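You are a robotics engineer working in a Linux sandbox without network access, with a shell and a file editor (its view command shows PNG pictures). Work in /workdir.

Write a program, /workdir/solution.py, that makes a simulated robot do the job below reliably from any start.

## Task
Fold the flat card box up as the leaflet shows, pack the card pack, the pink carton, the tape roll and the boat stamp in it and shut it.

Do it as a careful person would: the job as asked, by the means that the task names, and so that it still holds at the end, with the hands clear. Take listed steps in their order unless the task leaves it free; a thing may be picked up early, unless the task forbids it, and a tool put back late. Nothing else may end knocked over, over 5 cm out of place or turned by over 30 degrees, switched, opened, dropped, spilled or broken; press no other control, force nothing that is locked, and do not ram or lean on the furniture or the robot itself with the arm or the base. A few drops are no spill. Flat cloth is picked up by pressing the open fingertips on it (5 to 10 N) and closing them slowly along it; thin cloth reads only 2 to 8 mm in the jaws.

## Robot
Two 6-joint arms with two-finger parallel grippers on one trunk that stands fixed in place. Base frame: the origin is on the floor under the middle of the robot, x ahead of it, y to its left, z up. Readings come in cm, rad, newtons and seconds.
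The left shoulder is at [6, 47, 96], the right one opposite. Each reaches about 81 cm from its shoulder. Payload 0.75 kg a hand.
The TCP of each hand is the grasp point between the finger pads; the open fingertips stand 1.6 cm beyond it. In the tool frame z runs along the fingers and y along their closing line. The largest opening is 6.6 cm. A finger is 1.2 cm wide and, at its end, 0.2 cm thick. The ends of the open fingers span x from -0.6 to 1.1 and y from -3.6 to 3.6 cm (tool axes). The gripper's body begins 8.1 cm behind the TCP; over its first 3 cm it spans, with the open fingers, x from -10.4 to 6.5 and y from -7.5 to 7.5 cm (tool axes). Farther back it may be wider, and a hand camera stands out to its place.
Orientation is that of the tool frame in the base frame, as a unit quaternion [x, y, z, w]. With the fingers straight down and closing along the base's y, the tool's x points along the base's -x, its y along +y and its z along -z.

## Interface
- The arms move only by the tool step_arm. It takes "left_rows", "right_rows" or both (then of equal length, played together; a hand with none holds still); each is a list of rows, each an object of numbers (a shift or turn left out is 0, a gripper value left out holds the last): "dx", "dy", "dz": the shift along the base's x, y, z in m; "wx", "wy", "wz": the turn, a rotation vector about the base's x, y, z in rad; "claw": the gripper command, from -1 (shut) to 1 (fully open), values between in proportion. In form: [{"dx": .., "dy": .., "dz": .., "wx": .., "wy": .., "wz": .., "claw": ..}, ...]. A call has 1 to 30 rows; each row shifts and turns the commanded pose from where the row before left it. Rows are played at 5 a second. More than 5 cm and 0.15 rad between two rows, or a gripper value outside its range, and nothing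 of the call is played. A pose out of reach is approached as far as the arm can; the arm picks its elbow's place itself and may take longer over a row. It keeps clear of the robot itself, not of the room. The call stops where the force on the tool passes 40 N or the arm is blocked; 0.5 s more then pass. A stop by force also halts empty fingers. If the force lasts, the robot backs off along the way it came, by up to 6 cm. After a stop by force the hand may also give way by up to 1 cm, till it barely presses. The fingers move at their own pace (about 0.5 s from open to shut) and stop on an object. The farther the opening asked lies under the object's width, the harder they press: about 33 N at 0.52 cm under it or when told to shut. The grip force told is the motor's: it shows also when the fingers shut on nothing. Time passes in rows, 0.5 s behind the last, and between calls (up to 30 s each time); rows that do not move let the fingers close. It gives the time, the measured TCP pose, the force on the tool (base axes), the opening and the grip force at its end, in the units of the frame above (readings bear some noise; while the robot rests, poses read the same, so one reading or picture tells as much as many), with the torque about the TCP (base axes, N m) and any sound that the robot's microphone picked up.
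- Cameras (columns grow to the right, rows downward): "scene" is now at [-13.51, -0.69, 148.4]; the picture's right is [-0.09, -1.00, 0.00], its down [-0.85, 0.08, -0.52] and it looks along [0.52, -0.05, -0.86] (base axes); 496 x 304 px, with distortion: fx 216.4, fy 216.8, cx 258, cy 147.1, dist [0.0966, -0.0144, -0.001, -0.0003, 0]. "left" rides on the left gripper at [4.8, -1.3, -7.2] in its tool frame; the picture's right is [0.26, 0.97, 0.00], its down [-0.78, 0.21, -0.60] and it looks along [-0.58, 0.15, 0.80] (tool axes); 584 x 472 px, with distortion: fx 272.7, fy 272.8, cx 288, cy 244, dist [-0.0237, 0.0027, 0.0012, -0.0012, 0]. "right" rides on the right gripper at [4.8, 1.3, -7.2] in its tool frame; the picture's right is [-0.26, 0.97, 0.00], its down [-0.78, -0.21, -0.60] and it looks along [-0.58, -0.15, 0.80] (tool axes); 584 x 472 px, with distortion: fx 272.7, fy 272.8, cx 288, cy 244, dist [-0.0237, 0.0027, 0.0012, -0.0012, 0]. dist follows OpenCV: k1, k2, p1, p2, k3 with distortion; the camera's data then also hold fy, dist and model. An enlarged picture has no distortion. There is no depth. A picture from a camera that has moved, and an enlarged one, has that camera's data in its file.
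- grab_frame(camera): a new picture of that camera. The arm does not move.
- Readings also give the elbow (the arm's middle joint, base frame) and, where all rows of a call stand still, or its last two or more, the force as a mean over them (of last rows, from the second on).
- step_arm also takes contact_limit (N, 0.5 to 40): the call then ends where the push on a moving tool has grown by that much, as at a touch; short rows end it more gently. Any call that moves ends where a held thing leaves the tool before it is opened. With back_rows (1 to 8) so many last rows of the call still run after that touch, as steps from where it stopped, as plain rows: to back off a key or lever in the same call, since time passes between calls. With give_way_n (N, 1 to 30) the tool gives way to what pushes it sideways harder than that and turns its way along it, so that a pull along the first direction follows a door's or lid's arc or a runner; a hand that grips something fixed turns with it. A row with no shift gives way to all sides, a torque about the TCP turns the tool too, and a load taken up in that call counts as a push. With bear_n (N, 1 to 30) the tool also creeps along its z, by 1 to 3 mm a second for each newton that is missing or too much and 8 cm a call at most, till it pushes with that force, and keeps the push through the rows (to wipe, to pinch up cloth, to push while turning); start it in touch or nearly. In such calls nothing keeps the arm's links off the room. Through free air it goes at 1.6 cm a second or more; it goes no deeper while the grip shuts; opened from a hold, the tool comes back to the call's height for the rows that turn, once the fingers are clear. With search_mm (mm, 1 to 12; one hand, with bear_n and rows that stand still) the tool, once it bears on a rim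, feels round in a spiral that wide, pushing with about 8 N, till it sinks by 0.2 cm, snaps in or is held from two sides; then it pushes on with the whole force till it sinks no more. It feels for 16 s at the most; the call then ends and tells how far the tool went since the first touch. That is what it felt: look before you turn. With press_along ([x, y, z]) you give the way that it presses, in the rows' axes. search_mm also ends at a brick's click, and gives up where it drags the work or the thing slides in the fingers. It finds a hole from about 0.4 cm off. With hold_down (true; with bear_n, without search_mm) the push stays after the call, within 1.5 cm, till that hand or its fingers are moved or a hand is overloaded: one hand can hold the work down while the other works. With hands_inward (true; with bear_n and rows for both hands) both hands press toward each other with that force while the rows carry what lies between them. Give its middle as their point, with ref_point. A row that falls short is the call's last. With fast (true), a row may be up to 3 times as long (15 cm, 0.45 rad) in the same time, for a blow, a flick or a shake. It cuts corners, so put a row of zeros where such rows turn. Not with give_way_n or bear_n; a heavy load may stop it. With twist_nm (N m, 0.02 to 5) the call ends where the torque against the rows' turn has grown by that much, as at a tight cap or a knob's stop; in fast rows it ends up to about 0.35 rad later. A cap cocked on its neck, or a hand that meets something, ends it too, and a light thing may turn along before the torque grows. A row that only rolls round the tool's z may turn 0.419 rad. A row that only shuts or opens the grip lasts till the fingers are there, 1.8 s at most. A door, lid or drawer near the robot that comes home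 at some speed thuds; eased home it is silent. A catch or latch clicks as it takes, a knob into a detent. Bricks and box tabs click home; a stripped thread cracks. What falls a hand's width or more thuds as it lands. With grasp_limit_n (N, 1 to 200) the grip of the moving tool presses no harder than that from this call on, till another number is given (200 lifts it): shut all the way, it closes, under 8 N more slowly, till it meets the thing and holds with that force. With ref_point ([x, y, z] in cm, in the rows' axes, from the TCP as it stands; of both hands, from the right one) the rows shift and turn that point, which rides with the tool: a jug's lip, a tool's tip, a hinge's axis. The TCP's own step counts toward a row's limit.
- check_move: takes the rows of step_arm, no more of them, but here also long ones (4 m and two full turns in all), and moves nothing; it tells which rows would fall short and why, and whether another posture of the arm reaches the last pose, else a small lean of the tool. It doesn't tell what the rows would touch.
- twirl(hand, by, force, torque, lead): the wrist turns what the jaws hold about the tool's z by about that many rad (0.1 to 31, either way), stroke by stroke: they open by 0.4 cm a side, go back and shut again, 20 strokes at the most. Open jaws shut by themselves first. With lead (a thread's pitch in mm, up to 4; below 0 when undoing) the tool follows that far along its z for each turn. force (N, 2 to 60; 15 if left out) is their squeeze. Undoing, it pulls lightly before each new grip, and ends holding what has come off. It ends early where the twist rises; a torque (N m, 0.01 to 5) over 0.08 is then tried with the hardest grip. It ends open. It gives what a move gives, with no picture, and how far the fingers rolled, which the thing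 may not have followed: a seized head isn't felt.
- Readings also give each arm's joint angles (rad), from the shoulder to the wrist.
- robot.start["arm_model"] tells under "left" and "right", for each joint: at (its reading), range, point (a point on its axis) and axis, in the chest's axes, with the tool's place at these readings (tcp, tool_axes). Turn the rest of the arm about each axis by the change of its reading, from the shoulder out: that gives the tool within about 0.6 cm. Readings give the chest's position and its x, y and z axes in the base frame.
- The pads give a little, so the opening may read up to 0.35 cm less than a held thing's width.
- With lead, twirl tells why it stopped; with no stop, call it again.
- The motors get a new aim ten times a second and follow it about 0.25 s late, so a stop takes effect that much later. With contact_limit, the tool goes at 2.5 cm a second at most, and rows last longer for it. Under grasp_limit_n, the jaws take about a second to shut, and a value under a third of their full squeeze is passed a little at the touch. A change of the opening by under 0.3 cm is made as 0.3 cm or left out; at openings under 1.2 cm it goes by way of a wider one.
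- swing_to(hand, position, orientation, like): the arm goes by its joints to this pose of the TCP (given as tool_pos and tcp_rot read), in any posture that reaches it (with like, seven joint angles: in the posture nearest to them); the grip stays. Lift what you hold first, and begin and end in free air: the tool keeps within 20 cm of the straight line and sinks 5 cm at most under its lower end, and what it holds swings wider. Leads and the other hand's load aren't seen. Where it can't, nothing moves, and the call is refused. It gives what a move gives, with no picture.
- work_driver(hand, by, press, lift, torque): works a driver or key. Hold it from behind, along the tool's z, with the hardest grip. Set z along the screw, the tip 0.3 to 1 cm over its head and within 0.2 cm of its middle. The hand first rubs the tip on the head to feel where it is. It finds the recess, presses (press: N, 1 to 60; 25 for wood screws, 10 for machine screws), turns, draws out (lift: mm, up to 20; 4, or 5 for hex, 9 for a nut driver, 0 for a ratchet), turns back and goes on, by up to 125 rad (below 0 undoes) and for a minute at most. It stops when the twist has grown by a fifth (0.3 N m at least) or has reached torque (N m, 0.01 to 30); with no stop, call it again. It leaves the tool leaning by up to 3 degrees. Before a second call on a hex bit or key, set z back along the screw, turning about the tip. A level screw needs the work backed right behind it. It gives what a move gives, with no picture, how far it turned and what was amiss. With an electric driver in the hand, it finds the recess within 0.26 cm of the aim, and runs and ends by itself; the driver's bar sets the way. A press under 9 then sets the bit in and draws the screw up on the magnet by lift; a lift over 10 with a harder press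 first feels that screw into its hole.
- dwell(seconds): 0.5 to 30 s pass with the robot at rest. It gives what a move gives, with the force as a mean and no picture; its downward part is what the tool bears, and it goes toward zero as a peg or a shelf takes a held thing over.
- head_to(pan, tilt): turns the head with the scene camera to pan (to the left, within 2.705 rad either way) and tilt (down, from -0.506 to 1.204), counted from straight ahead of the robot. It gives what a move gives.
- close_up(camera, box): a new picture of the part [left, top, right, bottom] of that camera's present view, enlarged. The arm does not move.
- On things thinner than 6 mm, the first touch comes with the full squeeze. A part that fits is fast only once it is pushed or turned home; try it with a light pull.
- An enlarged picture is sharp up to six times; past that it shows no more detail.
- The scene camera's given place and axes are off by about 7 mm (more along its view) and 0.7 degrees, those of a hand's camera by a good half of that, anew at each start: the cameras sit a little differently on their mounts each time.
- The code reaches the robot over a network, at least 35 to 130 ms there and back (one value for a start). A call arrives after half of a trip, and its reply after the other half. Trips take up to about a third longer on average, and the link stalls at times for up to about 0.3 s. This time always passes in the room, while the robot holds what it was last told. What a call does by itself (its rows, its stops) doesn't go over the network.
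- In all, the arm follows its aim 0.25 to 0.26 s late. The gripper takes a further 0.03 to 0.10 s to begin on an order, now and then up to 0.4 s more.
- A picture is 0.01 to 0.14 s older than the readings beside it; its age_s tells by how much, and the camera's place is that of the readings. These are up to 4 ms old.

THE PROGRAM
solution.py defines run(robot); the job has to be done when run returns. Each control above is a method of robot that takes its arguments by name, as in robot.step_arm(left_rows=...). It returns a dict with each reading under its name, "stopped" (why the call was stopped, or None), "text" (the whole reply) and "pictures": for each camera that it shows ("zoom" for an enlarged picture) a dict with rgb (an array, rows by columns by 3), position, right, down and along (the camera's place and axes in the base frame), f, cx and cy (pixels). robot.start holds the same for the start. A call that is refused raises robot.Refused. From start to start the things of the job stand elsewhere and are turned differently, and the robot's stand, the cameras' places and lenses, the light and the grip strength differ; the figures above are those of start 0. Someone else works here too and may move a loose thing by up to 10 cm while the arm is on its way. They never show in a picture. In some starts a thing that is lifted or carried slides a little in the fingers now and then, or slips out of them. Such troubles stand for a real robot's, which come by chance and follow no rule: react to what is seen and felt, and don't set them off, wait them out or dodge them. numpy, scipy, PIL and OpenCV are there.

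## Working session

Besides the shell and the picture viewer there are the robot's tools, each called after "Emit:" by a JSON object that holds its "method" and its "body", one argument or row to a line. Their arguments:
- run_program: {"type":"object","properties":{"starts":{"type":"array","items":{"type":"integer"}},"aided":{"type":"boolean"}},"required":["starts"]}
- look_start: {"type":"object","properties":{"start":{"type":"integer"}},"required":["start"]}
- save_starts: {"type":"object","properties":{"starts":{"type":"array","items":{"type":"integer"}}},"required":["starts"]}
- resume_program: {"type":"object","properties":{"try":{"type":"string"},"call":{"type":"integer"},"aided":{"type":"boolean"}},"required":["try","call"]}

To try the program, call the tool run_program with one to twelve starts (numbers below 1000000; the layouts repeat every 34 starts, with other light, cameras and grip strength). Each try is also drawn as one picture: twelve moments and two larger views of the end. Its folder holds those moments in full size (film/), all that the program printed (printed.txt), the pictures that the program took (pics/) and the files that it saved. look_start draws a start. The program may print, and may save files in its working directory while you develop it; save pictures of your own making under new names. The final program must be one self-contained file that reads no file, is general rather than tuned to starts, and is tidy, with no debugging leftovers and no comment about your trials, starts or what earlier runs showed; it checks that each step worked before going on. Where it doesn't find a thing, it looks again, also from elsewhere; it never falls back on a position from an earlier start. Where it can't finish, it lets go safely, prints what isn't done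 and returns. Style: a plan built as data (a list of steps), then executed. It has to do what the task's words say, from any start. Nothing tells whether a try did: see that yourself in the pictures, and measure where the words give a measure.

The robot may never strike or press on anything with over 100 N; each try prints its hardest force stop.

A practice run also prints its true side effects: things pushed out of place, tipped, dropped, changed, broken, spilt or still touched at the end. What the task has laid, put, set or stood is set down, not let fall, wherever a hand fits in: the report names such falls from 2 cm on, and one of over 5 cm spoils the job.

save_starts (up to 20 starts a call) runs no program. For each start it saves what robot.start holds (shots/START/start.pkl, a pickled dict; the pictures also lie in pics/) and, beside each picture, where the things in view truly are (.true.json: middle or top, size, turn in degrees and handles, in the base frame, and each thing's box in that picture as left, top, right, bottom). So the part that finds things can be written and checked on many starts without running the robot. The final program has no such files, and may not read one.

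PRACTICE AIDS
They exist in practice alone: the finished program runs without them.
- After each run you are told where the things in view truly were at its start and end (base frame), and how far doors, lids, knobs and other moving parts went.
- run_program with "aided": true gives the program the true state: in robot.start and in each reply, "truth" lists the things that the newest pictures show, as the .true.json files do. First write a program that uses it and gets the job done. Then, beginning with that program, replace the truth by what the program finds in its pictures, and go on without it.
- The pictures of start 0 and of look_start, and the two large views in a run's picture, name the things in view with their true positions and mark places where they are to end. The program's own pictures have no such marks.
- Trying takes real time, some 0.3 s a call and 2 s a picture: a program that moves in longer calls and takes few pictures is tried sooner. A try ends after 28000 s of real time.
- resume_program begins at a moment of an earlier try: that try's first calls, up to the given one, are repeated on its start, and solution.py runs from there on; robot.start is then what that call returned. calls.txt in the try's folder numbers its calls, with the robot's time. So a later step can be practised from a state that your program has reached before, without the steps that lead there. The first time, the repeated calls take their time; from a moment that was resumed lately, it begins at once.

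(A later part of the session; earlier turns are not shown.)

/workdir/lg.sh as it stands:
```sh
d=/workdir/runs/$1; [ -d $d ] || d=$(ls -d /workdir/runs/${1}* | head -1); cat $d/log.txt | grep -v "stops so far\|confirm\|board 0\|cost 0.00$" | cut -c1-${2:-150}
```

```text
truly, parts that move: flat card box right back ear turns from 90 (shut) to 0 (open) degrees: 0 at the start, -78.9 to 172 on the way, 90.2 at the end; flat card box back wall turns from 90 (shut) to 0 (open) degrees: -0 at the start, -0.1 to 90.7 on the way, 87.6 at the end; flat card box right side turns from 90 (shut) to 0 (open) degrees: 0 at the start, 0 to 161.2 on the way, 89.7 at the end; flat card box right lid wing turns from 90 (shut) to 0 (open) degrees: 0 at the start, 0 to 172 on the way, 94.1 at the end; flat card box lid turns from 90 (shut) to 0 (open) degrees: -0 at the start, -5 to 95.2 on the way, 95.2 at the end; flat card box left back ear turns from 90 (shut) to 0 (open) degrees: 0 at the start, -78.9 to 172 on the way, 89.4 at the end; flat card box front wall turns from 90 (shut) to 0 (open) degrees: -0 at the start, -0.8 to 90.8 on the way, 89.3 at the end; flat card box right front ear turns from 90 (shut) to 0 (open) degrees: -0 at the start, -72.5 to 172 on the way, 89.6 at the end
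The box is folded, packed and shut.

start 302: the program ran to its end; ended at 2180 s after 1175 calls; force stops 0; side effects: none; picture: runs/095_start302/film.png
truly, at the start (base frame, cm): flat card box middle [27.9, 27.4, 74.1], turned -41.0 degrees; card pack middle [52.9, 6.5, 75.7], turned -70.0 degrees; flat card box inside top [28.0, 27.6, 74.3], turned -41.0 degrees; pink carton middle [55.3, -2.2, 75.7], turned -81.0 degrees; tape roll middle [43.6, 4.4, 75.7], turned 106.0 degrees; boat stamp middle [45.9, -3.8, 75.7], turned -64.0 degrees; flat card box lid middle [39.1, 40.3, 74.1], turned to -0.0 degrees (shut 90.0, open 0.0); flat card box back wall middle [33.7, 34.1, 74.1], turned to -0.0 degrees (shut 90.0, open 0.0); flat card box right lid wing middle [46.7, 34.1, 74.1], turned to 0.0 degrees (shut 90.0, open 0.0); flat card box lid flap middle [44.3, 46.2, 74.1], turned to 0.0 degrees (shut 90.0, open 0.0); flat card box left lid wing middle [31.9, 47.0, 74.1], turned to 0.0 degrees (shut 90.0, open 0.0); flat card box right back ear middle [41.7, 26.9, 74.1], turned to 0.0 degrees (shut 90.0, open 0.0); flat card box left back ear middle [25.5, 41.1, 74.1], turned to 0.0 degrees (shut 90.0, open 0.0); flat card box right side middle [36.0, 20.3, 74.1], turned to 0.0 degrees (shut 90.0, open 0.0); flat card box right front ear middle [30.0, 13.5, 74.1], turned to -0.0 degrees (shut 90.0, open 0.0); flat card box left side middle [19.7, 34.6, 74.1], turned to 0.0 degrees (shut 90.0, open 0.0)
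truly, at the end (base frame, cm): flat card box middle [43.9, 23.5, 74.1], turned -16.0 degrees; flat card box inside top [44.0, 23.6, 74.3], turned -16.0 degrees; flat card box left back ear middle [39.7, 31.3, 76.3], turned to 89.3 degrees (shut 90.0, open 0.0); flat card box left lid wing middle [36.3, 26.2, 76.6], turned to 93.9 degrees (shut 90.0, open 0.0); flat card box left side middle [35.6, 25.9, 76.3], turned to 89.7 degrees (shut 90.0, open 0.0); flat card box lid middle [44.1, 24.1, 78.2], turned to 95.4 degrees (shut 90.0, open 0.0); flat card box back wall middle [45.8, 30.0, 76.3], turned to 87.3 degrees (shut 90.0, open 0.0); flat card box wall top middle [42.2, 17.4, 78.5], turned to 84.6 degrees (shut 90.0, open 0.0); flat card box lid flap middle [42.4, 18.2, 76.2], turned to 84.1 degrees (shut 90.0, open 0.0); flat card box inner wall middle [42.3, 17.7, 76.4], turned to 94.5 degrees (shut 90.0, open 0.0); flat card box front wall middle [42.1, 17.0, 76.3], turned to 89.3 degrees (shut 90.0, open 0.0); flat card box right lid wing middle [51.9, 21.7, 76.6], turned to 93.5 degrees (shut 90.0, open 0.0); flat card box right side middle [52.3, 21.0, 76.3], turned to 89.7 degrees (shut 90.0, open 0.0); card box leaflet middle [58.3, 58.3, 87.3], turned -40.0 degrees
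truly, parts that move: flat card box lid turns from 90 (shut) to 0 (open) degrees: -0 at the start, -6.8 to 95.4 on the way, 95.4 at the end; flat card box back wall turns from 90 (shut) to 0 (open) degrees: -0 at the start, -0.1 to 90.7 on the way, 87.3 at the end; flat card box right lid wing turns from 90 (shut) to 0 (open) degrees: 0 at the start, -0.3 to 172 on the way, 93.5 at the end; flat card box lid flap turns from 90 (shut) to 0 (open) degrees: 0 at the start, -13.4 to 119.8 on the way, 84.1 at the end; flat card box left lid wing turns from 90 (shut) to 0 (open) degrees: 0 at the start, 0 to 172 on the way, 93.9 at the end; flat card box right back ear turns from 90 (shut) to 0 (open) degrees: 0 at the start, -78.9 to 172.1 on the way, 89.3 at the end; flat card box left back ear turns from 90 (shut) to 0 (open) degrees: 0 at the start, -78.9 to 172.1 on the way, 89.3 at the end; flat card box right side turns from 90 (shut) to 0 (open) degrees: 0 at the start, 0 to 161.3 on the way, 89.7 at the end
The box is folded, packed and shut.

start 307: the program ran to its end; ended at 1994 s after 1045 calls; force stops 0; side effects: none; picture: runs/095_start307/film.png
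truly, at the start (base frame, cm): flat card box middle [37.4, 11.7, 74.1], turned -44.0 degrees; card pack middle [59.2, -4.0, 75.7], turned -43.0 degrees; flat card box inside top [37.5, 11.8, 74.3], turned -44.0 degrees; pink carton middle [65.4, -10.5, 75.7], turned -54.0 degrees; tape roll middle [52.0, -10.2, 75.7], turned 133.0 degrees; boat stamp middle [57.8, -16.4, 75.7], turned -37.0 degrees; flat card box left side middle [29.7, 19.3, 74.1], turned to 0.0 degrees (shut 90.0, open 0.0); flat card box front wall middle [31.3, 5.4, 74.1], turned to -0.0 degrees (shut 90.0, open 0.0); flat card box left front ear middle [23.4, 12.8, 74.1], turned to -0.0 degrees (shut 90.0, open 0.0); flat card box wall top middle [29.5, 3.6, 74.1], turned to -0.0 degrees (shut 90.0, open 0.0); flat card box back wall middle [43.6, 18.0, 74.1], turned to -0.0 degrees (shut 90.0, open 0.0); flat card box inner wall middle [27.8, 1.9, 74.1], turned to 0.0 degrees (shut 90.0, open 0.0); flat card box left back ear middle [35.8, 25.5, 74.1], turned to 0.0 degrees (shut 90.0, open 0.0); flat card box right side middle [45.2, 4.2, 74.1], turned to 0.0 degrees (shut 90.0, open 0.0); flat card box right front ear middle [38.8, -2.3, 74.1], turned to -0.0 degrees (shut 90.0, open 0.0); flat card box right back ear middle [51.3, 10.5, 74.1], turned to 0.0 degrees (shut 90.0, open 0.0)
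truly, at the end (base frame, cm): flat card box middle [33.4, 1.4, 74.1], turned -21.0 degrees; flat card box inside top [33.4, 1.6, 74.3], turned -21.0 degrees; flat card box wall top middle [31.1, -4.6, 78.5], turned to 84.8 degrees (shut 90.0, open 0.0); flat card box front wall middle [31.0, -4.9, 76.3], turned to 89.3 degrees (shut 90.0, open 0.0); flat card box inner wall middle [31.3, -4.2, 76.4], turned to 94.2 degrees (shut 90.0, open 0.0); striped hand towel middle [29.0, 66.1, 75.7], its own corners [[32.5, 55.5, 74.3], [21.1, 64.1, 74.1], [29.4, 71.5, 79.1], [36.8, 68.2, 74.1]], 36% lying open; flat card box lid flap middle [31.4, -3.8, 76.1], turned to 83.8 degrees (shut 90.0, open 0.0); flat card box back wall middle [35.8, 7.7, 76.3], turned to 87.3 degrees (shut 90.0, open 0.0); flat card box left front ear middle [25.6, -2.5, 76.3], turned to 89.5 degrees (shut 90.0, open 0.0); flat card box left lid wing middle [26.0, 4.7, 76.5], turned to 95.5 degrees (shut 90.0, open 0.0); flat card box left side middle [25.3, 4.4, 76.3], turned to 89.9 degrees (shut 90.0, open 0.0); flat card box lid middle [33.6, 2.1, 78.1], turned to 95.7 degrees (shut 90.0, open 0.0); flat card box right side middle [41.5, -1.6, 76.3], turned to 90.2 degrees (shut 90.0, open 0.0); flat card box right lid wing middle [41.1, -0.9, 76.5], turned to 95.4 degrees (shut 90.0, open 0.0); card box leaflet middle [68.4, 41.3, 87.3], turned -41.0 degrees; goods board middle [57.7, -9.9, 74.4], turned -41.0 degrees
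truly, parts that move: flat card box left side turns from 90 (shut) to 0 (open) degrees: 0 at the start, -0.1 to 161.3 on the way, 89.9 at the end; flat card box front wall turns from 90 (shut) to 0 (open) degrees: -0 at the start, -3.7 to 90.9 on the way, 89.3 at the end; flat card box left front ear turns from 90 (shut) to 0 (open) degrees: -0 at the start, -78.9 to 172 on the way, 89.5 at the end; flat card box wall top turns from 90 (shut) to 0 (open) degrees: -0 at the start, -1.3 to 99 on the way, 84.8 at the end; flat card box back wall turns from 90 (shut) to 0 (open) degrees: -0 at the start, -0.1 to 90.6 on the way, 87.3 at the end; flat card box inner wall turns from 90 (shut) to 0 (open) degrees: 0 at the start, -1.5 to 109.2 on the way, 94.2 at the end; flat card box left back ear turns from 90 (shut) to 0 (open) degrees: 0 at the start, -78.9 to 172.1 on the way, 89.4 at the end; flat card box right side turns from 90 (shut) to 0 (open) degrees: 0 at the start, 0 to 161.7 on the way, 90.2 at the end
The box is folded, packed and shut.

start 309: the program ran to its end; ended at 1962 s after 1039 calls; force stops 0; side effects: none; picture: runs/095_start309/film.png
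truly, at the start (base frame, cm): flat card box middle [37.2, 11.5, 74.1], turned -45.0 degrees; card pack middle [58.1, -3.0, 75.7], turned -45.0 degrees; flat card box inside top [37.3, 11.6, 74.3], turned -45.0 degrees; pink carton middle [64.0, -9.8, 75.7], turned -56.0 degrees; tape roll middle [50.6, -8.8, 75.7], turned 131.0 degrees; boat stamp middle [56.2, -15.3, 75.7], turned -39.0 degrees; flat card box left side middle [29.6, 19.1, 74.1], turned to 0.0 degrees (shut 90.0, open 0.0); flat card box left front ear middle [23.2, 12.7, 74.1], turned to -0.0 degrees (shut 90.0, open 0.0); flat card box front wall middle [31.0, 5.2, 74.1], turned to -0.0 degrees (shut 90.0, open 0.0); flat card box left back ear middle [35.8, 25.3, 74.1], turned to 0.0 degrees (shut 90.0, open 0.0); flat card box right front ear middle [38.5, -2.6, 74.1], turned to -0.0 degrees (shut 90.0, open 0.0); flat card box wall top middle [29.2, 3.5, 74.1], turned to -0.0 degrees (shut 90.0, open 0.0); flat card box back wall middle [43.5, 17.7, 74.1], turned to -0.0 degrees (shut 90.0, open 0.0); flat card box inner wall middle [27.5, 1.7, 74.1], turned to 0.0 degrees (shut 90.0, open 0.0); flat card box right side middle [44.9, 3.8, 74.1], turned to 0.0 degrees (shut 90.0, open 0.0); goods board middle [56.6, -8.9, 74.4], turned -49.0 degrees
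truly, at the end (base frame, cm): flat card box middle [34.5, 2.1, 74.1], turned -9.0 degrees; flat card box inside top [34.5, 2.3, 74.3], turned -9.0 degrees; flat card box wall top middle [33.5, -4.1, 78.5], turned to 84.1 degrees (shut 90.0, open 0.0); striped hand towel middle [29.0, 66.1, 75.7], its own corners [[32.5, 55.5, 74.3], [21.1, 64.1, 74.1], [29.4, 71.5, 79.1], [36.8, 68.2, 74.1]], 36% lying open; flat card box back wall middle [35.5, 8.8, 76.3], turned to 87.6 degrees (shut 90.0, open 0.0); flat card box front wall middle [33.4, -4.5, 76.3], turned to 89.3 degrees (shut 90.0, open 0.0); flat card box inner wall middle [33.5, -3.8, 76.4], turned to 94.9 degrees (shut 90.0, open 0.0); flat card box left front ear middle [27.6, -3.2, 76.3], turned to 89.5 degrees (shut 90.0, open 0.0); flat card box lid flap middle [33.6, -3.3, 76.1], turned to 84.1 degrees (shut 90.0, open 0.0); card box leaflet middle [63.6, 41.8, 87.3], turned -51.0 degrees; flat card box left lid wing middle [26.5, 3.9, 76.5], turned to 93.5 degrees (shut 90.0, open 0.0); flat card box left side middle [25.9, 3.5, 76.3], turned to 89.7 degrees (shut 90.0, open 0.0); flat card box lid middle [34.6, 2.8, 78.1], turned to 95.5 degrees (shut 90.0, open 0.0); flat card box right side middle [43.0, 0.8, 76.3], turned to 89.7 degrees (shut 90.0, open 0.0); flat card box right lid wing middle [42.5, 1.3, 76.5], turned to 94.8 degrees (shut 90.0, open 0.0); goods board middle [56.2, -9.0, 74.4], turned -52.0 degrees
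truly, parts that move: flat card box left side turns from 90 (shut) to 0 (open) degrees: 0 at the start, -0.1 to 161.3 on the way, 89.7 at the end; flat card box left front ear turns from 90 (shut) to 0 (open) degrees: -0 at the start, -78.9 to 172.1 on the way, 89.5 at the end; flat card box front wall turns from 90 (shut) to 0 (open) degrees: -0 at the start, -3.1 to 90.9 on the way, 89.3 at the end; flat card box left back ear turns from 90 (shut) to 0 (open) degrees: 0 at the start, -78.9 to 172.1 on the way, 89.5 at the end; flat card box right front ear turns from 90 (shut) to 0 (open) degrees: -0 at the start, -78.8 to 172 on the way, 89.6 at the end; flat card box wall top turns from 90 (shut) to 0 (open) degrees: -0 at the start, -1.2 to 98.8 on the way, 84.1 at the end; flat card box back wall turns from 90 (shut) to 0 (open) degrees: -0 at the start, -0.2 to 90.7 on the way, 87.6 at the end; flat card box inner wall turns from 90 (shut) to 0 (open) degrees: 0 at the start, -1.5 to 109.1 on the way, 94.9 at the end
The box is folded, packed and shut.

start 310: the program ran to its end; ended at 2053 s after 1094 calls; force stops 0; side effects: none; picture: runs/095_start310/film.png
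truly, at the start (base frame, cm): flat card box middle [37.5, 10.2, 74.1], turned -24.0 degrees; card pack middle [61.4, -4.0, 75.7], turned -66.0 degrees; flat card box inside top [37.5, 10.3, 74.3], turned -24.0 degrees; pink carton middle [64.5, -12.5, 75.7], turned -77.0 degrees; tape roll middle [52.3, -6.8, 75.7], turned 110.0 degrees; boat stamp middle [55.2, -14.8, 75.7], turned -60.0 degrees; flat card box left side middle [27.6, 14.6, 74.1], turned to 0.0 degrees (shut 90.0, open 0.0); flat card box left back ear middle [31.3, 22.6, 74.1], turned to 0.0 degrees (shut 90.0, open 0.0); flat card box back wall middle [41.1, 18.2, 74.1], turned to -0.0 degrees (shut 90.0, open 0.0); flat card box left front ear middle [23.9, 6.4, 74.1], turned to -0.0 degrees (shut 90.0, open 0.0); flat card box front wall middle [33.8, 2.1, 74.1], turned to -0.0 degrees (shut 90.0, open 0.0); flat card box wall top middle [32.8, -0.1, 74.1], turned to -0.0 degrees (shut 90.0, open 0.0); flat card box left lid wing middle [35.7, 30.1, 74.1], turned to 0.0 degrees (shut 90.0, open 0.0); flat card box lid middle [44.5, 25.8, 74.1], turned to -0.0 degrees (shut 90.0, open 0.0); flat card box inner wall middle [31.8, -2.4, 74.1], turned to 0.0 degrees (shut 90.0, open 0.0); flat card box right side middle [47.3, 5.7, 74.1], turned to 0.0 degrees (shut 90.0, open 0.0)
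truly, at the end (base frame, cm): flat card box middle [35.4, -0.3, 74.1], turned -22.0 degrees; flat card box inside top [35.4, -0.1, 74.3], turned -22.0 degrees; flat card box wall top middle [33.0, -6.2, 78.5], turned to 85.5 degrees (shut 90.0, open 0.0); flat card box front wall middle [32.9, -6.5, 76.3], turned to 89.4 degrees (shut 90.0, open 0.0); flat card box inner wall middle [33.1, -5.9, 76.4], turned to 95.0 degrees (shut 90.0, open 0.0); flat card box lid flap middle [33.3, -5.5, 76.1], turned to 82.0 degrees (shut 90.0, open 0.0); flat card box left front ear middle [27.5, -4.0, 76.3], turned to 89.5 degrees (shut 90.0, open 0.0); striped hand towel middle [29.0, 66.1, 75.7], its own corners [[32.5, 55.5, 74.3], [21.1, 64.1, 74.1], [29.4, 71.5, 79.1], [36.8, 68.2, 74.1]], 36% lying open; flat card box back wall middle [37.9, 6.0, 76.3], turned to 87.3 degrees (shut 90.0, open 0.0); flat card box left lid wing middle [28.1, 3.2, 76.5], turned to 94.1 degrees (shut 90.0, open 0.0); flat card box lid middle [35.6, 0.4, 78.1], turned to 95.8 degrees (shut 90.0, open 0.0); flat card box right side middle [43.4, -3.5, 76.3], turned to 89.7 degrees (shut 90.0, open 0.0); flat card box left side middle [27.3, 2.9, 76.3], turned to 89.7 degrees (shut 90.0, open 0.0); flat card box right lid wing middle [43.0, -2.8, 76.5], turned to 95.4 degrees (shut 90.0, open 0.0); card box leaflet middle [66.9, 40.2, 87.3], turned -60.0 degrees; goods board middle [57.8, -9.0, 74.4], turned -68.0 degrees
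truly, parts that move: flat card box left side turns from 90 (shut) to 0 (open) degrees: 0 at the start, -0.1 to 161.7 on the way, 89.7 at the end; flat card box left back ear turns from 90 (shut) to 0 (open) degrees: 0 at the start, -78.8 to 172 on the way, 89.4 at the end; flat card box back wall turns from 90 (shut) to 0 (open) degrees: -0 at the start, -0.2 to 90.6 on the way, 87.3 at the end; flat card box left front ear turns from 90 (shut) to 0 (open) degrees: -0 at the start, -78.9 to 172 on the way, 89.5 at the end; flat card box front wall turns from 90 (shut) to 0 (open) degrees: -0 at the start, -1.3 to 90.7 on the way, 89.4 at the end; flat card box wall top turns from 90 (shut) to 0 (open) degrees: -0 at the start, -1.2 to 98.5 on the way, 85.5 at the end; flat card box left lid wing turns from 90 (shut) to 0 (open) degrees: 0 at the start, 0 to 172 on the way, 94.1 at the end; flat card box lid turns from 90 (shut) to 0 (open) degrees: -0 at the start, -11.1 to 95.9 on the way, 95.8 at the end
The box is folded, packed and shut.

start 314: the program ran to its end; ended at 2099 s after 1093 calls; force stops 0; side effects: none; picture: runs/095_start314/film.png
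truly, at the start (base frame, cm): flat card box middle [36.8, 10.5, 74.1], turned -38.0 degrees; card pack middle [58.7, -2.2, 75.7], turned -54.0 degrees; flat card box inside top [36.9, 10.6, 74.3], turned -38.0 degrees; pink carton middle [63.5, -9.8, 75.7], turned -65.0 degrees; tape roll middle [50.4, -6.8, 75.7], turned 122.0 degrees; boat stamp middle [54.9, -14.0, 75.7], turned -48.0 degrees; flat card box back wall middle [42.2, 17.4, 74.1], turned to -0.0 degrees (shut 90.0, open 0.0); flat card box left back ear middle [33.6, 24.0, 74.1], turned to 0.0 degrees (shut 90.0, open 0.0); flat card box left side middle [28.2, 17.1, 74.1], turned to 0.0 degrees (shut 90.0, open 0.0); flat card box right back ear middle [50.7, 10.7, 74.1], turned to 0.0 degrees (shut 90.0, open 0.0); flat card box right side middle [45.3, 3.8, 74.1], turned to 0.0 degrees (shut 90.0, open 0.0); flat card box lid middle [47.3, 24.0, 74.1], turned to -0.0 degrees (shut 90.0, open 0.0); flat card box front wall middle [31.3, 3.5, 74.1], turned to -0.0 degrees (shut 90.0, open 0.0); flat card box left lid wing middle [39.7, 30.2, 74.1], turned to 0.0 degrees (shut 90.0, open 0.0); flat card box wall top middle [29.8, 1.5, 74.1], turned to -0.0 degrees (shut 90.0, open 0.0); flat card box right lid wing middle [55.2, 18.2, 74.1], turned to 0.0 degrees (shut 90.0, open 0.0)
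truly, at the end (base frame, cm): flat card box middle [35.4, 1.4, 74.1], turned -9.0 degrees; flat card box inside top [35.4, 1.6, 74.3], turned -9.0 degrees; flat card box wall top middle [34.3, -4.8, 78.5], turned to 84.4 degrees (shut 90.0, open 0.0); flat card box front wall middle [34.3, -5.1, 76.3], turned to 89.3 degrees (shut 90.0, open 0.0); flat card box inner wall middle [34.4, -4.4, 76.4], turned to 94.6 degrees (shut 90.0, open 0.0); flat card box left front ear middle [28.5, -3.8, 76.3], turned to 89.5 degrees (shut 90.0, open 0.0); flat card box back wall middle [36.4, 8.1, 76.3], turned to 87.3 degrees (shut 90.0, open 0.0); striped hand towel middle [29.0, 66.1, 75.7], its own corners [[32.5, 55.5, 74.3], [21.1, 64.1, 74.1], [29.4, 71.5, 79.1], [36.8, 68.2, 74.1]], 36% lying open; flat card box lid flap middle [34.5, -4.0, 76.2], turned to 84.3 degrees (shut 90.0, open 0.0); flat card box left lid wing middle [27.5, 3.2, 76.6], turned to 96.0 degrees (shut 90.0, open 0.0); flat card box left side middle [26.8, 2.9, 76.3], turned to 89.6 degrees (shut 90.0, open 0.0); flat card box lid middle [35.5, 2.1, 78.2], turned to 95.2 degrees (shut 90.0, open 0.0); card box leaflet middle [68.0, 40.6, 87.3], turned -42.0 degrees; flat card box right side middle [43.9, 0.0, 76.3], turned to 89.6 degrees (shut 90.0, open 0.0); flat card box right lid wing middle [43.3, 0.7, 76.6], turned to 97.4 degrees (shut 90.0, open 0.0); goods board middle [56.3, -7.9, 74.4], turned -58.0 degrees
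truly, parts that move: flat card box back wall turns from 90 (shut) to 0 (open) degrees: -0 at the start, -0.1 to 90.7 on the way, 87.3 at the end; flat card box left back ear turns from 90 (shut) to 0 (open) degrees: 0 at the start, -78.9 to 172 on the way, 89.3 at the end; flat card box left side turns from 90 (shut) to 0 (open) degrees: 0 at the start, -0.1 to 161.5 on the way, 89.6 at the end; flat card box right back ear turns from 90 (shut) to 0 (open) degrees: 0 at the start, -78.8 to 172 on the way, 89.4 at the end; flat card box right side turns from 90 (shut) to 0 (open) degrees: 0 at the start, 0 to 161.6 on the way, 89.6 at the end; flat card box lid turns from 90 (shut) to 0 (open) degrees: -0 at the start, -9.7 to 95.2 on the way, 95.2 at the end; flat card box front wall turns from 90 (shut) to 0 (open) degrees: -0 at the start, -1.2 to 90.8 on the way, 89.3 at the end; flat card box left lid wing turns from 90 (shut) to 0 (open) degrees: 0 at the start, 0 to 172 on the way, 96 at the end
The box is folded, packed and shut.

start 316: the program ran to its end; ended at 2286 s after 1217 calls; force stops 0; side effects: none; picture: runs/095_start316/film.png
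truly, at the start (base frame, cm): flat card box middle [29.2, 25.7, 74.1], turned -50.0 degrees; card pack middle [51.8, 7.4, 75.7], turned -57.0 degrees; flat card box inside top [29.3, 25.8, 74.3], turned -50.0 degrees; pink carton middle [56.2, -0.4, 75.7], turned -68.0 degrees; tape roll middle [43.2, 3.2, 75.7], turned 119.0 degrees; boat stamp middle [47.4, -4.2, 75.7], turned -51.0 degrees; goods board middle [49.1, 1.9, 74.4], turned -61.0 degrees; flat card box right front ear middle [29.2, 11.6, 74.1], turned to -0.0 degrees (shut 90.0, open 0.0); flat card box right side middle [36.2, 17.4, 74.1], turned to 0.0 degrees (shut 90.0, open 0.0); flat card box right back ear middle [42.8, 23.1, 74.1], turned to 0.0 degrees (shut 90.0, open 0.0); flat card box back wall middle [35.9, 31.3, 74.1], turned to -0.0 degrees (shut 90.0, open 0.0); flat card box front wall middle [22.4, 20.0, 74.1], turned to -0.0 degrees (shut 90.0, open 0.0); flat card box right lid wing middle [48.8, 29.4, 74.1], turned to 0.0 degrees (shut 90.0, open 0.0); flat card box wall top middle [20.5, 18.4, 74.1], turned to -0.0 degrees (shut 90.0, open 0.0); flat card box lid middle [42.3, 36.7, 74.1], turned to -0.0 degrees (shut 90.0, open 0.0); flat card box left side middle [22.2, 33.9, 74.1], turned to 0.0 degrees (shut 90.0, open 0.0)
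truly, at the end (base frame, cm): flat card box middle [43.3, 23.0, 74.1], turned -14.0 degrees; flat card box inside top [43.4, 23.1, 74.3], turned -14.0 degrees; flat card box left back ear middle [38.8, 30.6, 76.3], turned to 89.3 degrees (shut 90.0, open 0.0); flat card box left lid wing middle [35.7, 25.4, 76.5], turned to 95.4 degrees (shut 90.0, open 0.0); flat card box left side middle [34.9, 25.0, 76.3], turned to 89.7 degrees (shut 90.0, open 0.0); flat card box back wall middle [45.0, 29.5, 76.3], turned to 87.3 degrees (shut 90.0, open 0.0); flat card box lid middle [43.5, 23.6, 78.1], turned to 95.6 degrees (shut 90.0, open 0.0); flat card box wall top middle [41.8, 16.8, 78.5], turned to 86.5 degrees (shut 90.0, open 0.0); flat card box lid flap middle [42.0, 17.6, 76.1], turned to 83.9 degrees (shut 90.0, open 0.0); flat card box inner wall middle [41.9, 17.2, 76.4], turned to 92.6 degrees (shut 90.0, open 0.0); flat card box front wall middle [41.7, 16.5, 76.3], turned to 89.3 degrees (shut 90.0, open 0.0); flat card box right lid wing middle [51.3, 21.5, 76.5], turned to 94.6 degrees (shut 90.0, open 0.0); flat card box right side middle [51.7, 20.9, 76.3], turned to 89.7 degrees (shut 90.0, open 0.0); card box leaflet middle [56.2, 57.2, 87.3], turned -56.0 degrees
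truly, parts that move: flat card box right front ear turns from 90 (shut) to 0 (open) degrees: -0 at the start, -71.2 to 172 on the way, 89.5 at the end; flat card box right side turns from 90 (shut) to 0 (open) degrees: 0 at the start, 0 to 160.8 on the way, 89.7 at the end; flat card box right back ear turns from 90 (shut) to 0 (open) degrees: 0 at the start, -78.5 to 172 on the way, 89.6 at the end; flat card box back wall turns from 90 (shut) to 0 (open) degrees: -0 at the start, -0.1 to 90.7 on the way, 87.3 at the end; flat card box front wall turns from 90 (shut) to 0 (open) degrees: -0 at the start, -0.4 to 90.7 on the way, 89.3 at the end; flat card box right lid wing turns from 90 (shut) to 0 (open) degrees: 0 at the start, 0 to 172 on the way, 94.6 at the end; flat card box wall top turns from 90 (shut) to 0 (open) degrees: -0 at the start, -0.4 to 98.4 on the way, 86.5 at the end; flat card box lid turns from 90 (shut) to 0 (open) degrees: -0 at the start, -7.4 to 95.6 on the way, 95.6 at the end
The box is folded, packed and shut.

start 317: the program ran to its end; ended at 2099 s after 1108 calls; force stops 0; side effects: none; picture: runs/095_start317/film.png
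truly, at the start (base frame, cm): flat card box middle [35.0, 13.1, 74.1], turned -50.0 degrees; card pack middle [57.0, -2.3, 75.7], turned -39.0 degrees; flat card box inside top [35.1, 13.2, 74.3], turned -50.0 degrees; pink carton middle [63.5, -8.5, 75.7], turned -50.0 degrees; tape roll middle [50.1, -8.9, 75.7], turned 137.0 degrees; boat stamp middle [56.3, -14.7, 75.7], turned -33.0 degrees; flat card box left side middle [28.1, 21.4, 74.1], turned to 0.0 degrees (shut 90.0, open 0.0); flat card box front wall middle [28.3, 7.4, 74.1], turned to -0.0 degrees (shut 90.0, open 0.0); flat card box back wall middle [41.8, 18.8, 74.1], turned to -0.0 degrees (shut 90.0, open 0.0); flat card box left front ear middle [21.2, 15.5, 74.1], turned to -0.0 degrees (shut 90.0, open 0.0); flat card box left back ear middle [34.8, 27.0, 74.1], turned to 0.0 degrees (shut 90.0, open 0.0); flat card box right front ear middle [35.0, -1.0, 74.1], turned to -0.0 degrees (shut 90.0, open 0.0); flat card box wall top middle [26.3, 5.8, 74.1], turned to -0.0 degrees (shut 90.0, open 0.0); flat card box inner wall middle [24.5, 4.2, 74.1], turned to 0.0 degrees (shut 90.0, open 0.0); flat card box right side middle [42.0, 4.8, 74.1], turned to 0.0 degrees (shut 90.0, open 0.0); flat card box right back ear middle [48.7, 10.4, 74.1], turned to 0.0 degrees (shut 90.0, open 0.0)
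truly, at the end (base frame, cm): flat card box middle [35.2, 2.1, 74.1], turned -7.0 degrees; flat card box inside top [35.2, 2.2, 74.3], turned -7.0 degrees; flat card box wall top middle [34.4, -4.2, 78.5], turned to 82.7 degrees (shut 90.0, open 0.0); flat card box back wall middle [36.1, 8.8, 76.3], turned to 87.3 degrees (shut 90.0, open 0.0); striped hand towel middle [29.0, 66.1, 75.7], its own corners [[32.5, 55.5, 74.3], [21.1, 64.1, 74.1], [29.4, 71.5, 79.1], [36.8, 68.2, 74.1]], 36% lying open; flat card box front wall middle [34.4, -4.6, 76.3], turned to 89.4 degrees (shut 90.0, open 0.0); flat card box left front ear middle [28.5, -3.5, 76.3], turned to 89.5 degrees (shut 90.0, open 0.0); flat card box inner wall middle [34.4, -3.9, 76.4], turned to 96.3 degrees (shut 90.0, open 0.0); flat card box lid flap middle [34.5, -3.4, 76.2], turned to 84.5 degrees (shut 90.0, open 0.0); card box leaflet middle [63.8, 44.0, 87.3], turned -47.0 degrees; flat card box left lid wing middle [27.3, 3.6, 76.6], turned to 94.1 degrees (shut 90.0, open 0.0); flat card box lid middle [35.3, 2.7, 78.2], turned to 95.1 degrees (shut 90.0, open 0.0); flat card box left side middle [26.6, 3.2, 76.3], turned to 89.7 degrees (shut 90.0, open 0.0); flat card box right side middle [43.8, 0.9, 76.3], turned to 89.7 degrees (shut 90.0, open 0.0); flat card box right lid wing middle [43.3, 1.5, 76.6], turned to 94.6 degrees (shut 90.0, open 0.0); goods board middle [56.2, -8.9, 74.4], turned -39.0 degrees
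truly, parts that move: flat card box left side turns from 90 (shut) to 0 (open) degrees: 0 at the start, 0 to 161.4 on the way, 89.7 at the end; flat card box front wall turns from 90 (shut) to 0 (open) degrees: -0 at the start, -2 to 90.9 on the way, 89.4 at the end; flat card box back wall turns from 90 (shut) to 0 (open) degrees: -0 at the start, -0.1 to 90.7 on the way, 87.3 at the end; flat card box left front ear turns from 90 (shut) to 0 (open) degrees: -0 at the start, -78.8 to 172 on the way, 89.5 at the end; flat card box left back ear turns from 90 (shut) to 0 (open) degrees: 0 at the start, -78.9 to 172 on the way, 89.7 at the end; flat card box right front ear turns from 90 (shut) to 0 (open) degrees: -0 at the start, -78.9 to 172 on the way, 89.5 at the end; flat card box wall top turns from 90 (shut) to 0 (open) degrees: -0 at the start, -0.9 to 98.4 on the way, 82.7 at the end; flat card box inner wall turns from 90 (shut) to 0 (open) degrees: 0 at the start, -1.1 to 108.6 on the way, 96.3 at the end
The box is folded, packed and shut.

start 336: the program ran to its end; ended at 2295 s after 1195 calls; force stops 0; side effects: none; picture: runs/095_start336/film.png
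truly, at the start (base frame, cm): flat card box middle [27.9, 27.4, 74.1], turned -41.0 degrees; card pack middle [52.9, 6.5, 75.7], turned -70.0 degrees; flat card box inside top [28.0, 27.6, 74.3], turned -41.0 degrees; pink carton middle [55.3, -2.2, 75.7], turned -81.0 degrees; tape roll middle [43.6, 4.4, 75.7], turned 106.0 degrees; boat stamp middle [45.9, -3.8, 75.7], turned -64.0 degrees; goods board middle [49.0, 1.7, 74.4], turned -74.0 degrees; flat card box lid middle [39.1, 40.3, 74.1], turned to -0.0 degrees (shut 90.0, open 0.0); flat card box right lid wing middle [46.7, 34.1, 74.1], turned to 0.0 degrees (shut 90.0, open 0.0); flat card box back wall middle [33.7, 34.1, 74.1], turned to -0.0 degrees (shut 90.0, open 0.0); flat card box right back ear middle [41.7, 26.9, 74.1], turned to 0.0 degrees (shut 90.0, open 0.0); flat card box lid flap middle [44.3, 46.2, 74.1], turned to 0.0 degrees (shut 90.0, open 0.0); flat card box right front ear middle [30.0, 13.5, 74.1], turned to -0.0 degrees (shut 90.0, open 0.0); flat card box left lid wing middle [31.9, 47.0, 74.1], turned to 0.0 degrees (shut 90.0, open 0.0); flat card box left back ear middle [25.5, 41.1, 74.1], turned to 0.0 degrees (shut 90.0, open 0.0); flat card box right side middle [36.0, 20.3, 74.1], turned to 0.0 degrees (shut 90.0, open 0.0)
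truly, at the end (base frame, cm): flat card box middle [42.8, 21.7, 74.1], turned -13.0 degrees; flat card box inside top [42.9, 21.8, 74.3], turned -13.0 degrees; flat card box left back ear middle [38.2, 29.2, 76.3], turned to 89.4 degrees (shut 90.0, open 0.0); flat card box left lid wing middle [35.1, 23.9, 76.5], turned to 96.9 degrees (shut 90.0, open 0.0); flat card box left side middle [34.4, 23.6, 76.3], turned to 89.6 degrees (shut 90.0, open 0.0); flat card box back wall middle [44.3, 28.2, 76.3], turned to 87.9 degrees (shut 90.0, open 0.0); flat card box lid middle [43.0, 22.3, 78.1], turned to 95.1 degrees (shut 90.0, open 0.0); flat card box left front ear middle [35.6, 16.8, 76.3], turned to 89.5 degrees (shut 90.0, open 0.0); flat card box wall top middle [41.4, 15.5, 78.5], turned to 85.3 degrees (shut 90.0, open 0.0); flat card box lid flap middle [41.6, 16.2, 76.1], turned to 82.9 degrees (shut 90.0, open 0.0); flat card box inner wall middle [41.5, 15.8, 76.4], turned to 95.1 degrees (shut 90.0, open 0.0); flat card box front wall middle [41.4, 15.1, 76.3], turned to 89.4 degrees (shut 90.0, open 0.0); flat card box right lid wing middle [50.8, 20.3, 76.5], turned to 94.3 degrees (shut 90.0, open 0.0); flat card box right side middle [51.3, 19.7, 76.3], turned to 89.7 degrees (shut 90.0, open 0.0); card box leaflet middle [58.3, 58.3, 87.3], turned -40.0 degrees
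truly, parts that move: flat card box lid turns from 90 (shut) to 0 (open) degrees: -0 at the start, -8.2 to 95.1 on the way, 95.1 at the end; flat card box right lid wing turns from 90 (shut) to 0 (open) degrees: 0 at the start, 0 to 172 on the way, 94.3 at the end; flat card box back wall turns from 90 (shut) to 0 (open) degrees: -0 at the start, -0.2 to 90.7 on the way, 87.9 at the end; flat card box right back ear turns from 90 (shut) to 0 (open) degrees: 0 at the start, -78.1 to 172 on the way, 90.5 at the end; flat card box lid flap turns from 90 (shut) to 0 (open) degrees: 0 at the start, -12.8 to 119.4 on the way, 82.9 at the end; flat card box right front ear turns from 90 (shut) to 0 (open) degrees: -0 at the start, -71.7 to 172.1 on the way, 89.5 at the end; flat card box left lid wing turns from 90 (shut) to 0 (open) degrees: 0 at the start, 0 to 172 on the way, 96.9 at the end; flat card box left back ear turns from 90 (shut) to 0 (open) degrees: 0 at the start, -78.9 to 172 on the way, 89.4 at the end
The box is folded, packed and shut.

start 350: the program ran to its end; ended at 2446 s after 1263 calls; force stops 0; side effects: none; picture: runs/095_start350/film.png
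truly, at the start (base frame, cm): flat card box middle [29.2, 25.7, 74.1], turned -50.0 degrees; card pack middle [51.8, 7.4, 75.7], turned -57.0 degrees; flat card box inside top [29.3, 25.8, 74.3], turned -50.0 degrees; pink carton middle [56.2, -0.4, 75.7], turned -68.0 degrees; tape roll middle [43.2, 3.2, 75.7], turned 119.0 degrees; boat stamp middle [47.4, -4.2, 75.7], turned -51.0 degrees; flat card box right back ear middle [42.8, 23.1, 74.1], turned to 0.0 degrees (shut 90.0, open 0.0); flat card box back wall middle [35.9, 31.3, 74.1], turned to -0.0 degrees (shut 90.0, open 0.0); flat card box right lid wing middle [48.8, 29.4, 74.1], turned to 0.0 degrees (shut 90.0, open 0.0); flat card box right side middle [36.2, 17.4, 74.1], turned to 0.0 degrees (shut 90.0, open 0.0); flat card box lid middle [42.3, 36.7, 74.1], turned to -0.0 degrees (shut 90.0, open 0.0); flat card box right front ear middle [29.2, 11.6, 74.1], turned to -0.0 degrees (shut 90.0, open 0.0); flat card box lid flap middle [48.3, 41.8, 74.1], turned to 0.0 degrees (shut 90.0, open 0.0); flat card box left back ear middle [28.9, 39.5, 74.1], turned to 0.0 degrees (shut 90.0, open 0.0); flat card box front wall middle [22.4, 20.0, 74.1], turned to -0.0 degrees (shut 90.0, open 0.0); flat card box left lid wing middle [36.2, 44.4, 74.1], turned to 0.0 degrees (shut 90.0, open 0.0)
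truly, at the end (base frame, cm): flat card box middle [42.4, 22.7, 74.1], turned -12.0 degrees; flat card box inside top [42.4, 22.9, 74.3], turned -12.0 degrees; flat card box left back ear middle [37.6, 30.2, 76.3], turned to 89.3 degrees (shut 90.0, open 0.0); flat card box left lid wing middle [34.6, 24.9, 76.5], turned to 95.2 degrees (shut 90.0, open 0.0); flat card box left side middle [33.9, 24.5, 76.3], turned to 89.8 degrees (shut 90.0, open 0.0); flat card box back wall middle [43.8, 29.4, 76.3], turned to 87.3 degrees (shut 90.0, open 0.0); flat card box lid middle [42.5, 23.4, 78.1], turned to 95.6 degrees (shut 90.0, open 0.0); flat card box left front ear middle [35.3, 17.7, 76.3], turned to 89.5 degrees (shut 90.0, open 0.0); flat card box wall top middle [41.1, 16.5, 78.5], turned to 81.7 degrees (shut 90.0, open 0.0); flat card box lid flap middle [41.3, 17.3, 76.1], turned to 83.9 degrees (shut 90.0, open 0.0); flat card box inner wall middle [41.2, 16.9, 76.4], turned to 97.2 degrees (shut 90.0, open 0.0); flat card box front wall middle [41.0, 16.2, 76.3], turned to 89.4 degrees (shut 90.0, open 0.0); flat card box right lid wing middle [50.4, 21.6, 76.5], turned to 95.4 degrees (shut 90.0, open 0.0); flat card box right side middle [50.9, 21.0, 76.3], turned to 89.8 degrees (shut 90.0, open 0.0); card box leaflet middle [56.0, 57.0, 87.3], turned -56.0 degrees
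truly, parts that move: flat card box right back ear turns from 90 (shut) to 0 (open) degrees: 0 at the start, -78.8 to 172.1 on the way, 89.3 at the end; flat card box back wall turns from 90 (shut) to 0 (open) degrees: -0 at the start, -0.2 to 90.7 on the way, 87.3 at the end; flat card box right lid wing turns from 90 (shut) to 0 (open) degrees: 0 at the start, -0.2 to 172 on the way, 95.4 at the end; flat card box right side turns from 90 (shut) to 0 (open) degrees: 0 at the start, 0 to 161.1 on the way, 89.8 at the end; flat card box lid turns from 90 (shut) to 0 (open) degrees: -0 at the start, -5.9 to 95.7 on the way, 95.6 at the end; flat card box right front ear turns from 90 (shut) to 0 (open) degrees: -0 at the start, -72.6 to 172 on the way, 89.5 at the end; flat card box lid flap turns from 90 (shut) to 0 (open) degrees: 0 at the start, -13.5 to 120 on the way, 83.9 at the end; flat card box left back ear turns from 90 (shut) to 0 (open) degrees: 0 at the start, -78.9 to 172.1 on the way, 89.3 at the end
The box is folded, packed and shut.
```

```bash
cd /workdir; ./lg.sh 095_start214 220 | grep -n -i -B12 -A12 "Letting go" | head -80; cat bf.sh
```

```text
cd /workdir; for n in head core box sight calib room pack spot plan fold moves looks steps main; do cat dev/$n.py; done | grep -v '# dbg$' > solution.py; python3 -m py_compile solution.py
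python3 - <<'P'
import ast,re,collections,builtins
src=open('/workdir/solution.py').read(); t=ast.parse(src)
loads=collections.Counter(); stores=set()
for n in ast.walk(t):
    if isinstance(n,ast.Name): (loads.update([n.id]) if isinstance(n.ctx,ast.Load) else stores.add(n.id))
    elif isinstance(n,ast.Attribute): (loads.update([n.attr]) if isinstance(n.ctx,ast.Load) else stores.add(n.attr))
    elif isinstance(n,(ast.FunctionDef,ast.ClassDef)): stores.add(n.name)
    elif isinstance(n,ast.arg): stores.add(n.arg)
    elif isinstance(n,ast.alias): stores.add(n.asname or n.name)
    elif isinstance(n,ast.ExceptHandler) and n.name: stores.add(n.name)
print('unused',sorted(s for s in stores if not loads[s]))
print('undefined',sorted({n.id for n in ast.walk(t) if isinstance(n,ast.Name) and n.id not in stores and not hasattr(builtins,n.id)}))
for f in ast.walk(t):
    if isinstance(f,ast.FunctionDef):
        L={n.id for n in ast.walk(f) if isinstance(n,ast.Name) and isinstance(n.ctx,ast.Load)}
        S={n.id for n in ast.walk(f) if isinstance(n,ast.Name) and isinstance(n.ctx,ast.Store)}|{a.arg for a in f.args.args}
        if S-L-{'_','self'}: print(f.name,S-L-{'_'})
print(len(src.split('\n')),'lines, longest',max(map(len,src.split('\n'))))
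P
```

```bash
cd /workdir; cat lg.sh; ls -d */ | head -30; ls -d runs/095* tries/095* 2>/dev/null | head; grep -rn "Letting go" --include=printed.txt $(ls -d */095* 2>/dev/null) | head
```

```text
d=/workdir/runs/$1; [ -d $d ] || d=$(ls -d /workdir/runs/${1}* | head -1); cat $d/log.txt | grep -v "stops so far\|confirm\|board 0\|cost 0.00$" | cut -c1-${2:-150}
__pycache__/
dev/
dev_074/
dev_076/
dev_083/
dev_084/
dev_085/
dev_087/
dev_089/
dev_090/
dev_092/
pics/
runs/
shots/
start0/
tmp/
runs/095_start209
runs/095_start214
runs/095_start234
runs/095_start302
runs/095_start307
runs/095_start309
runs/095_start310
runs/095_start314
runs/095_start316
runs/095_start317
runs/095_start214/printed.txt:1:Letting go: the right hand was stopped.
```

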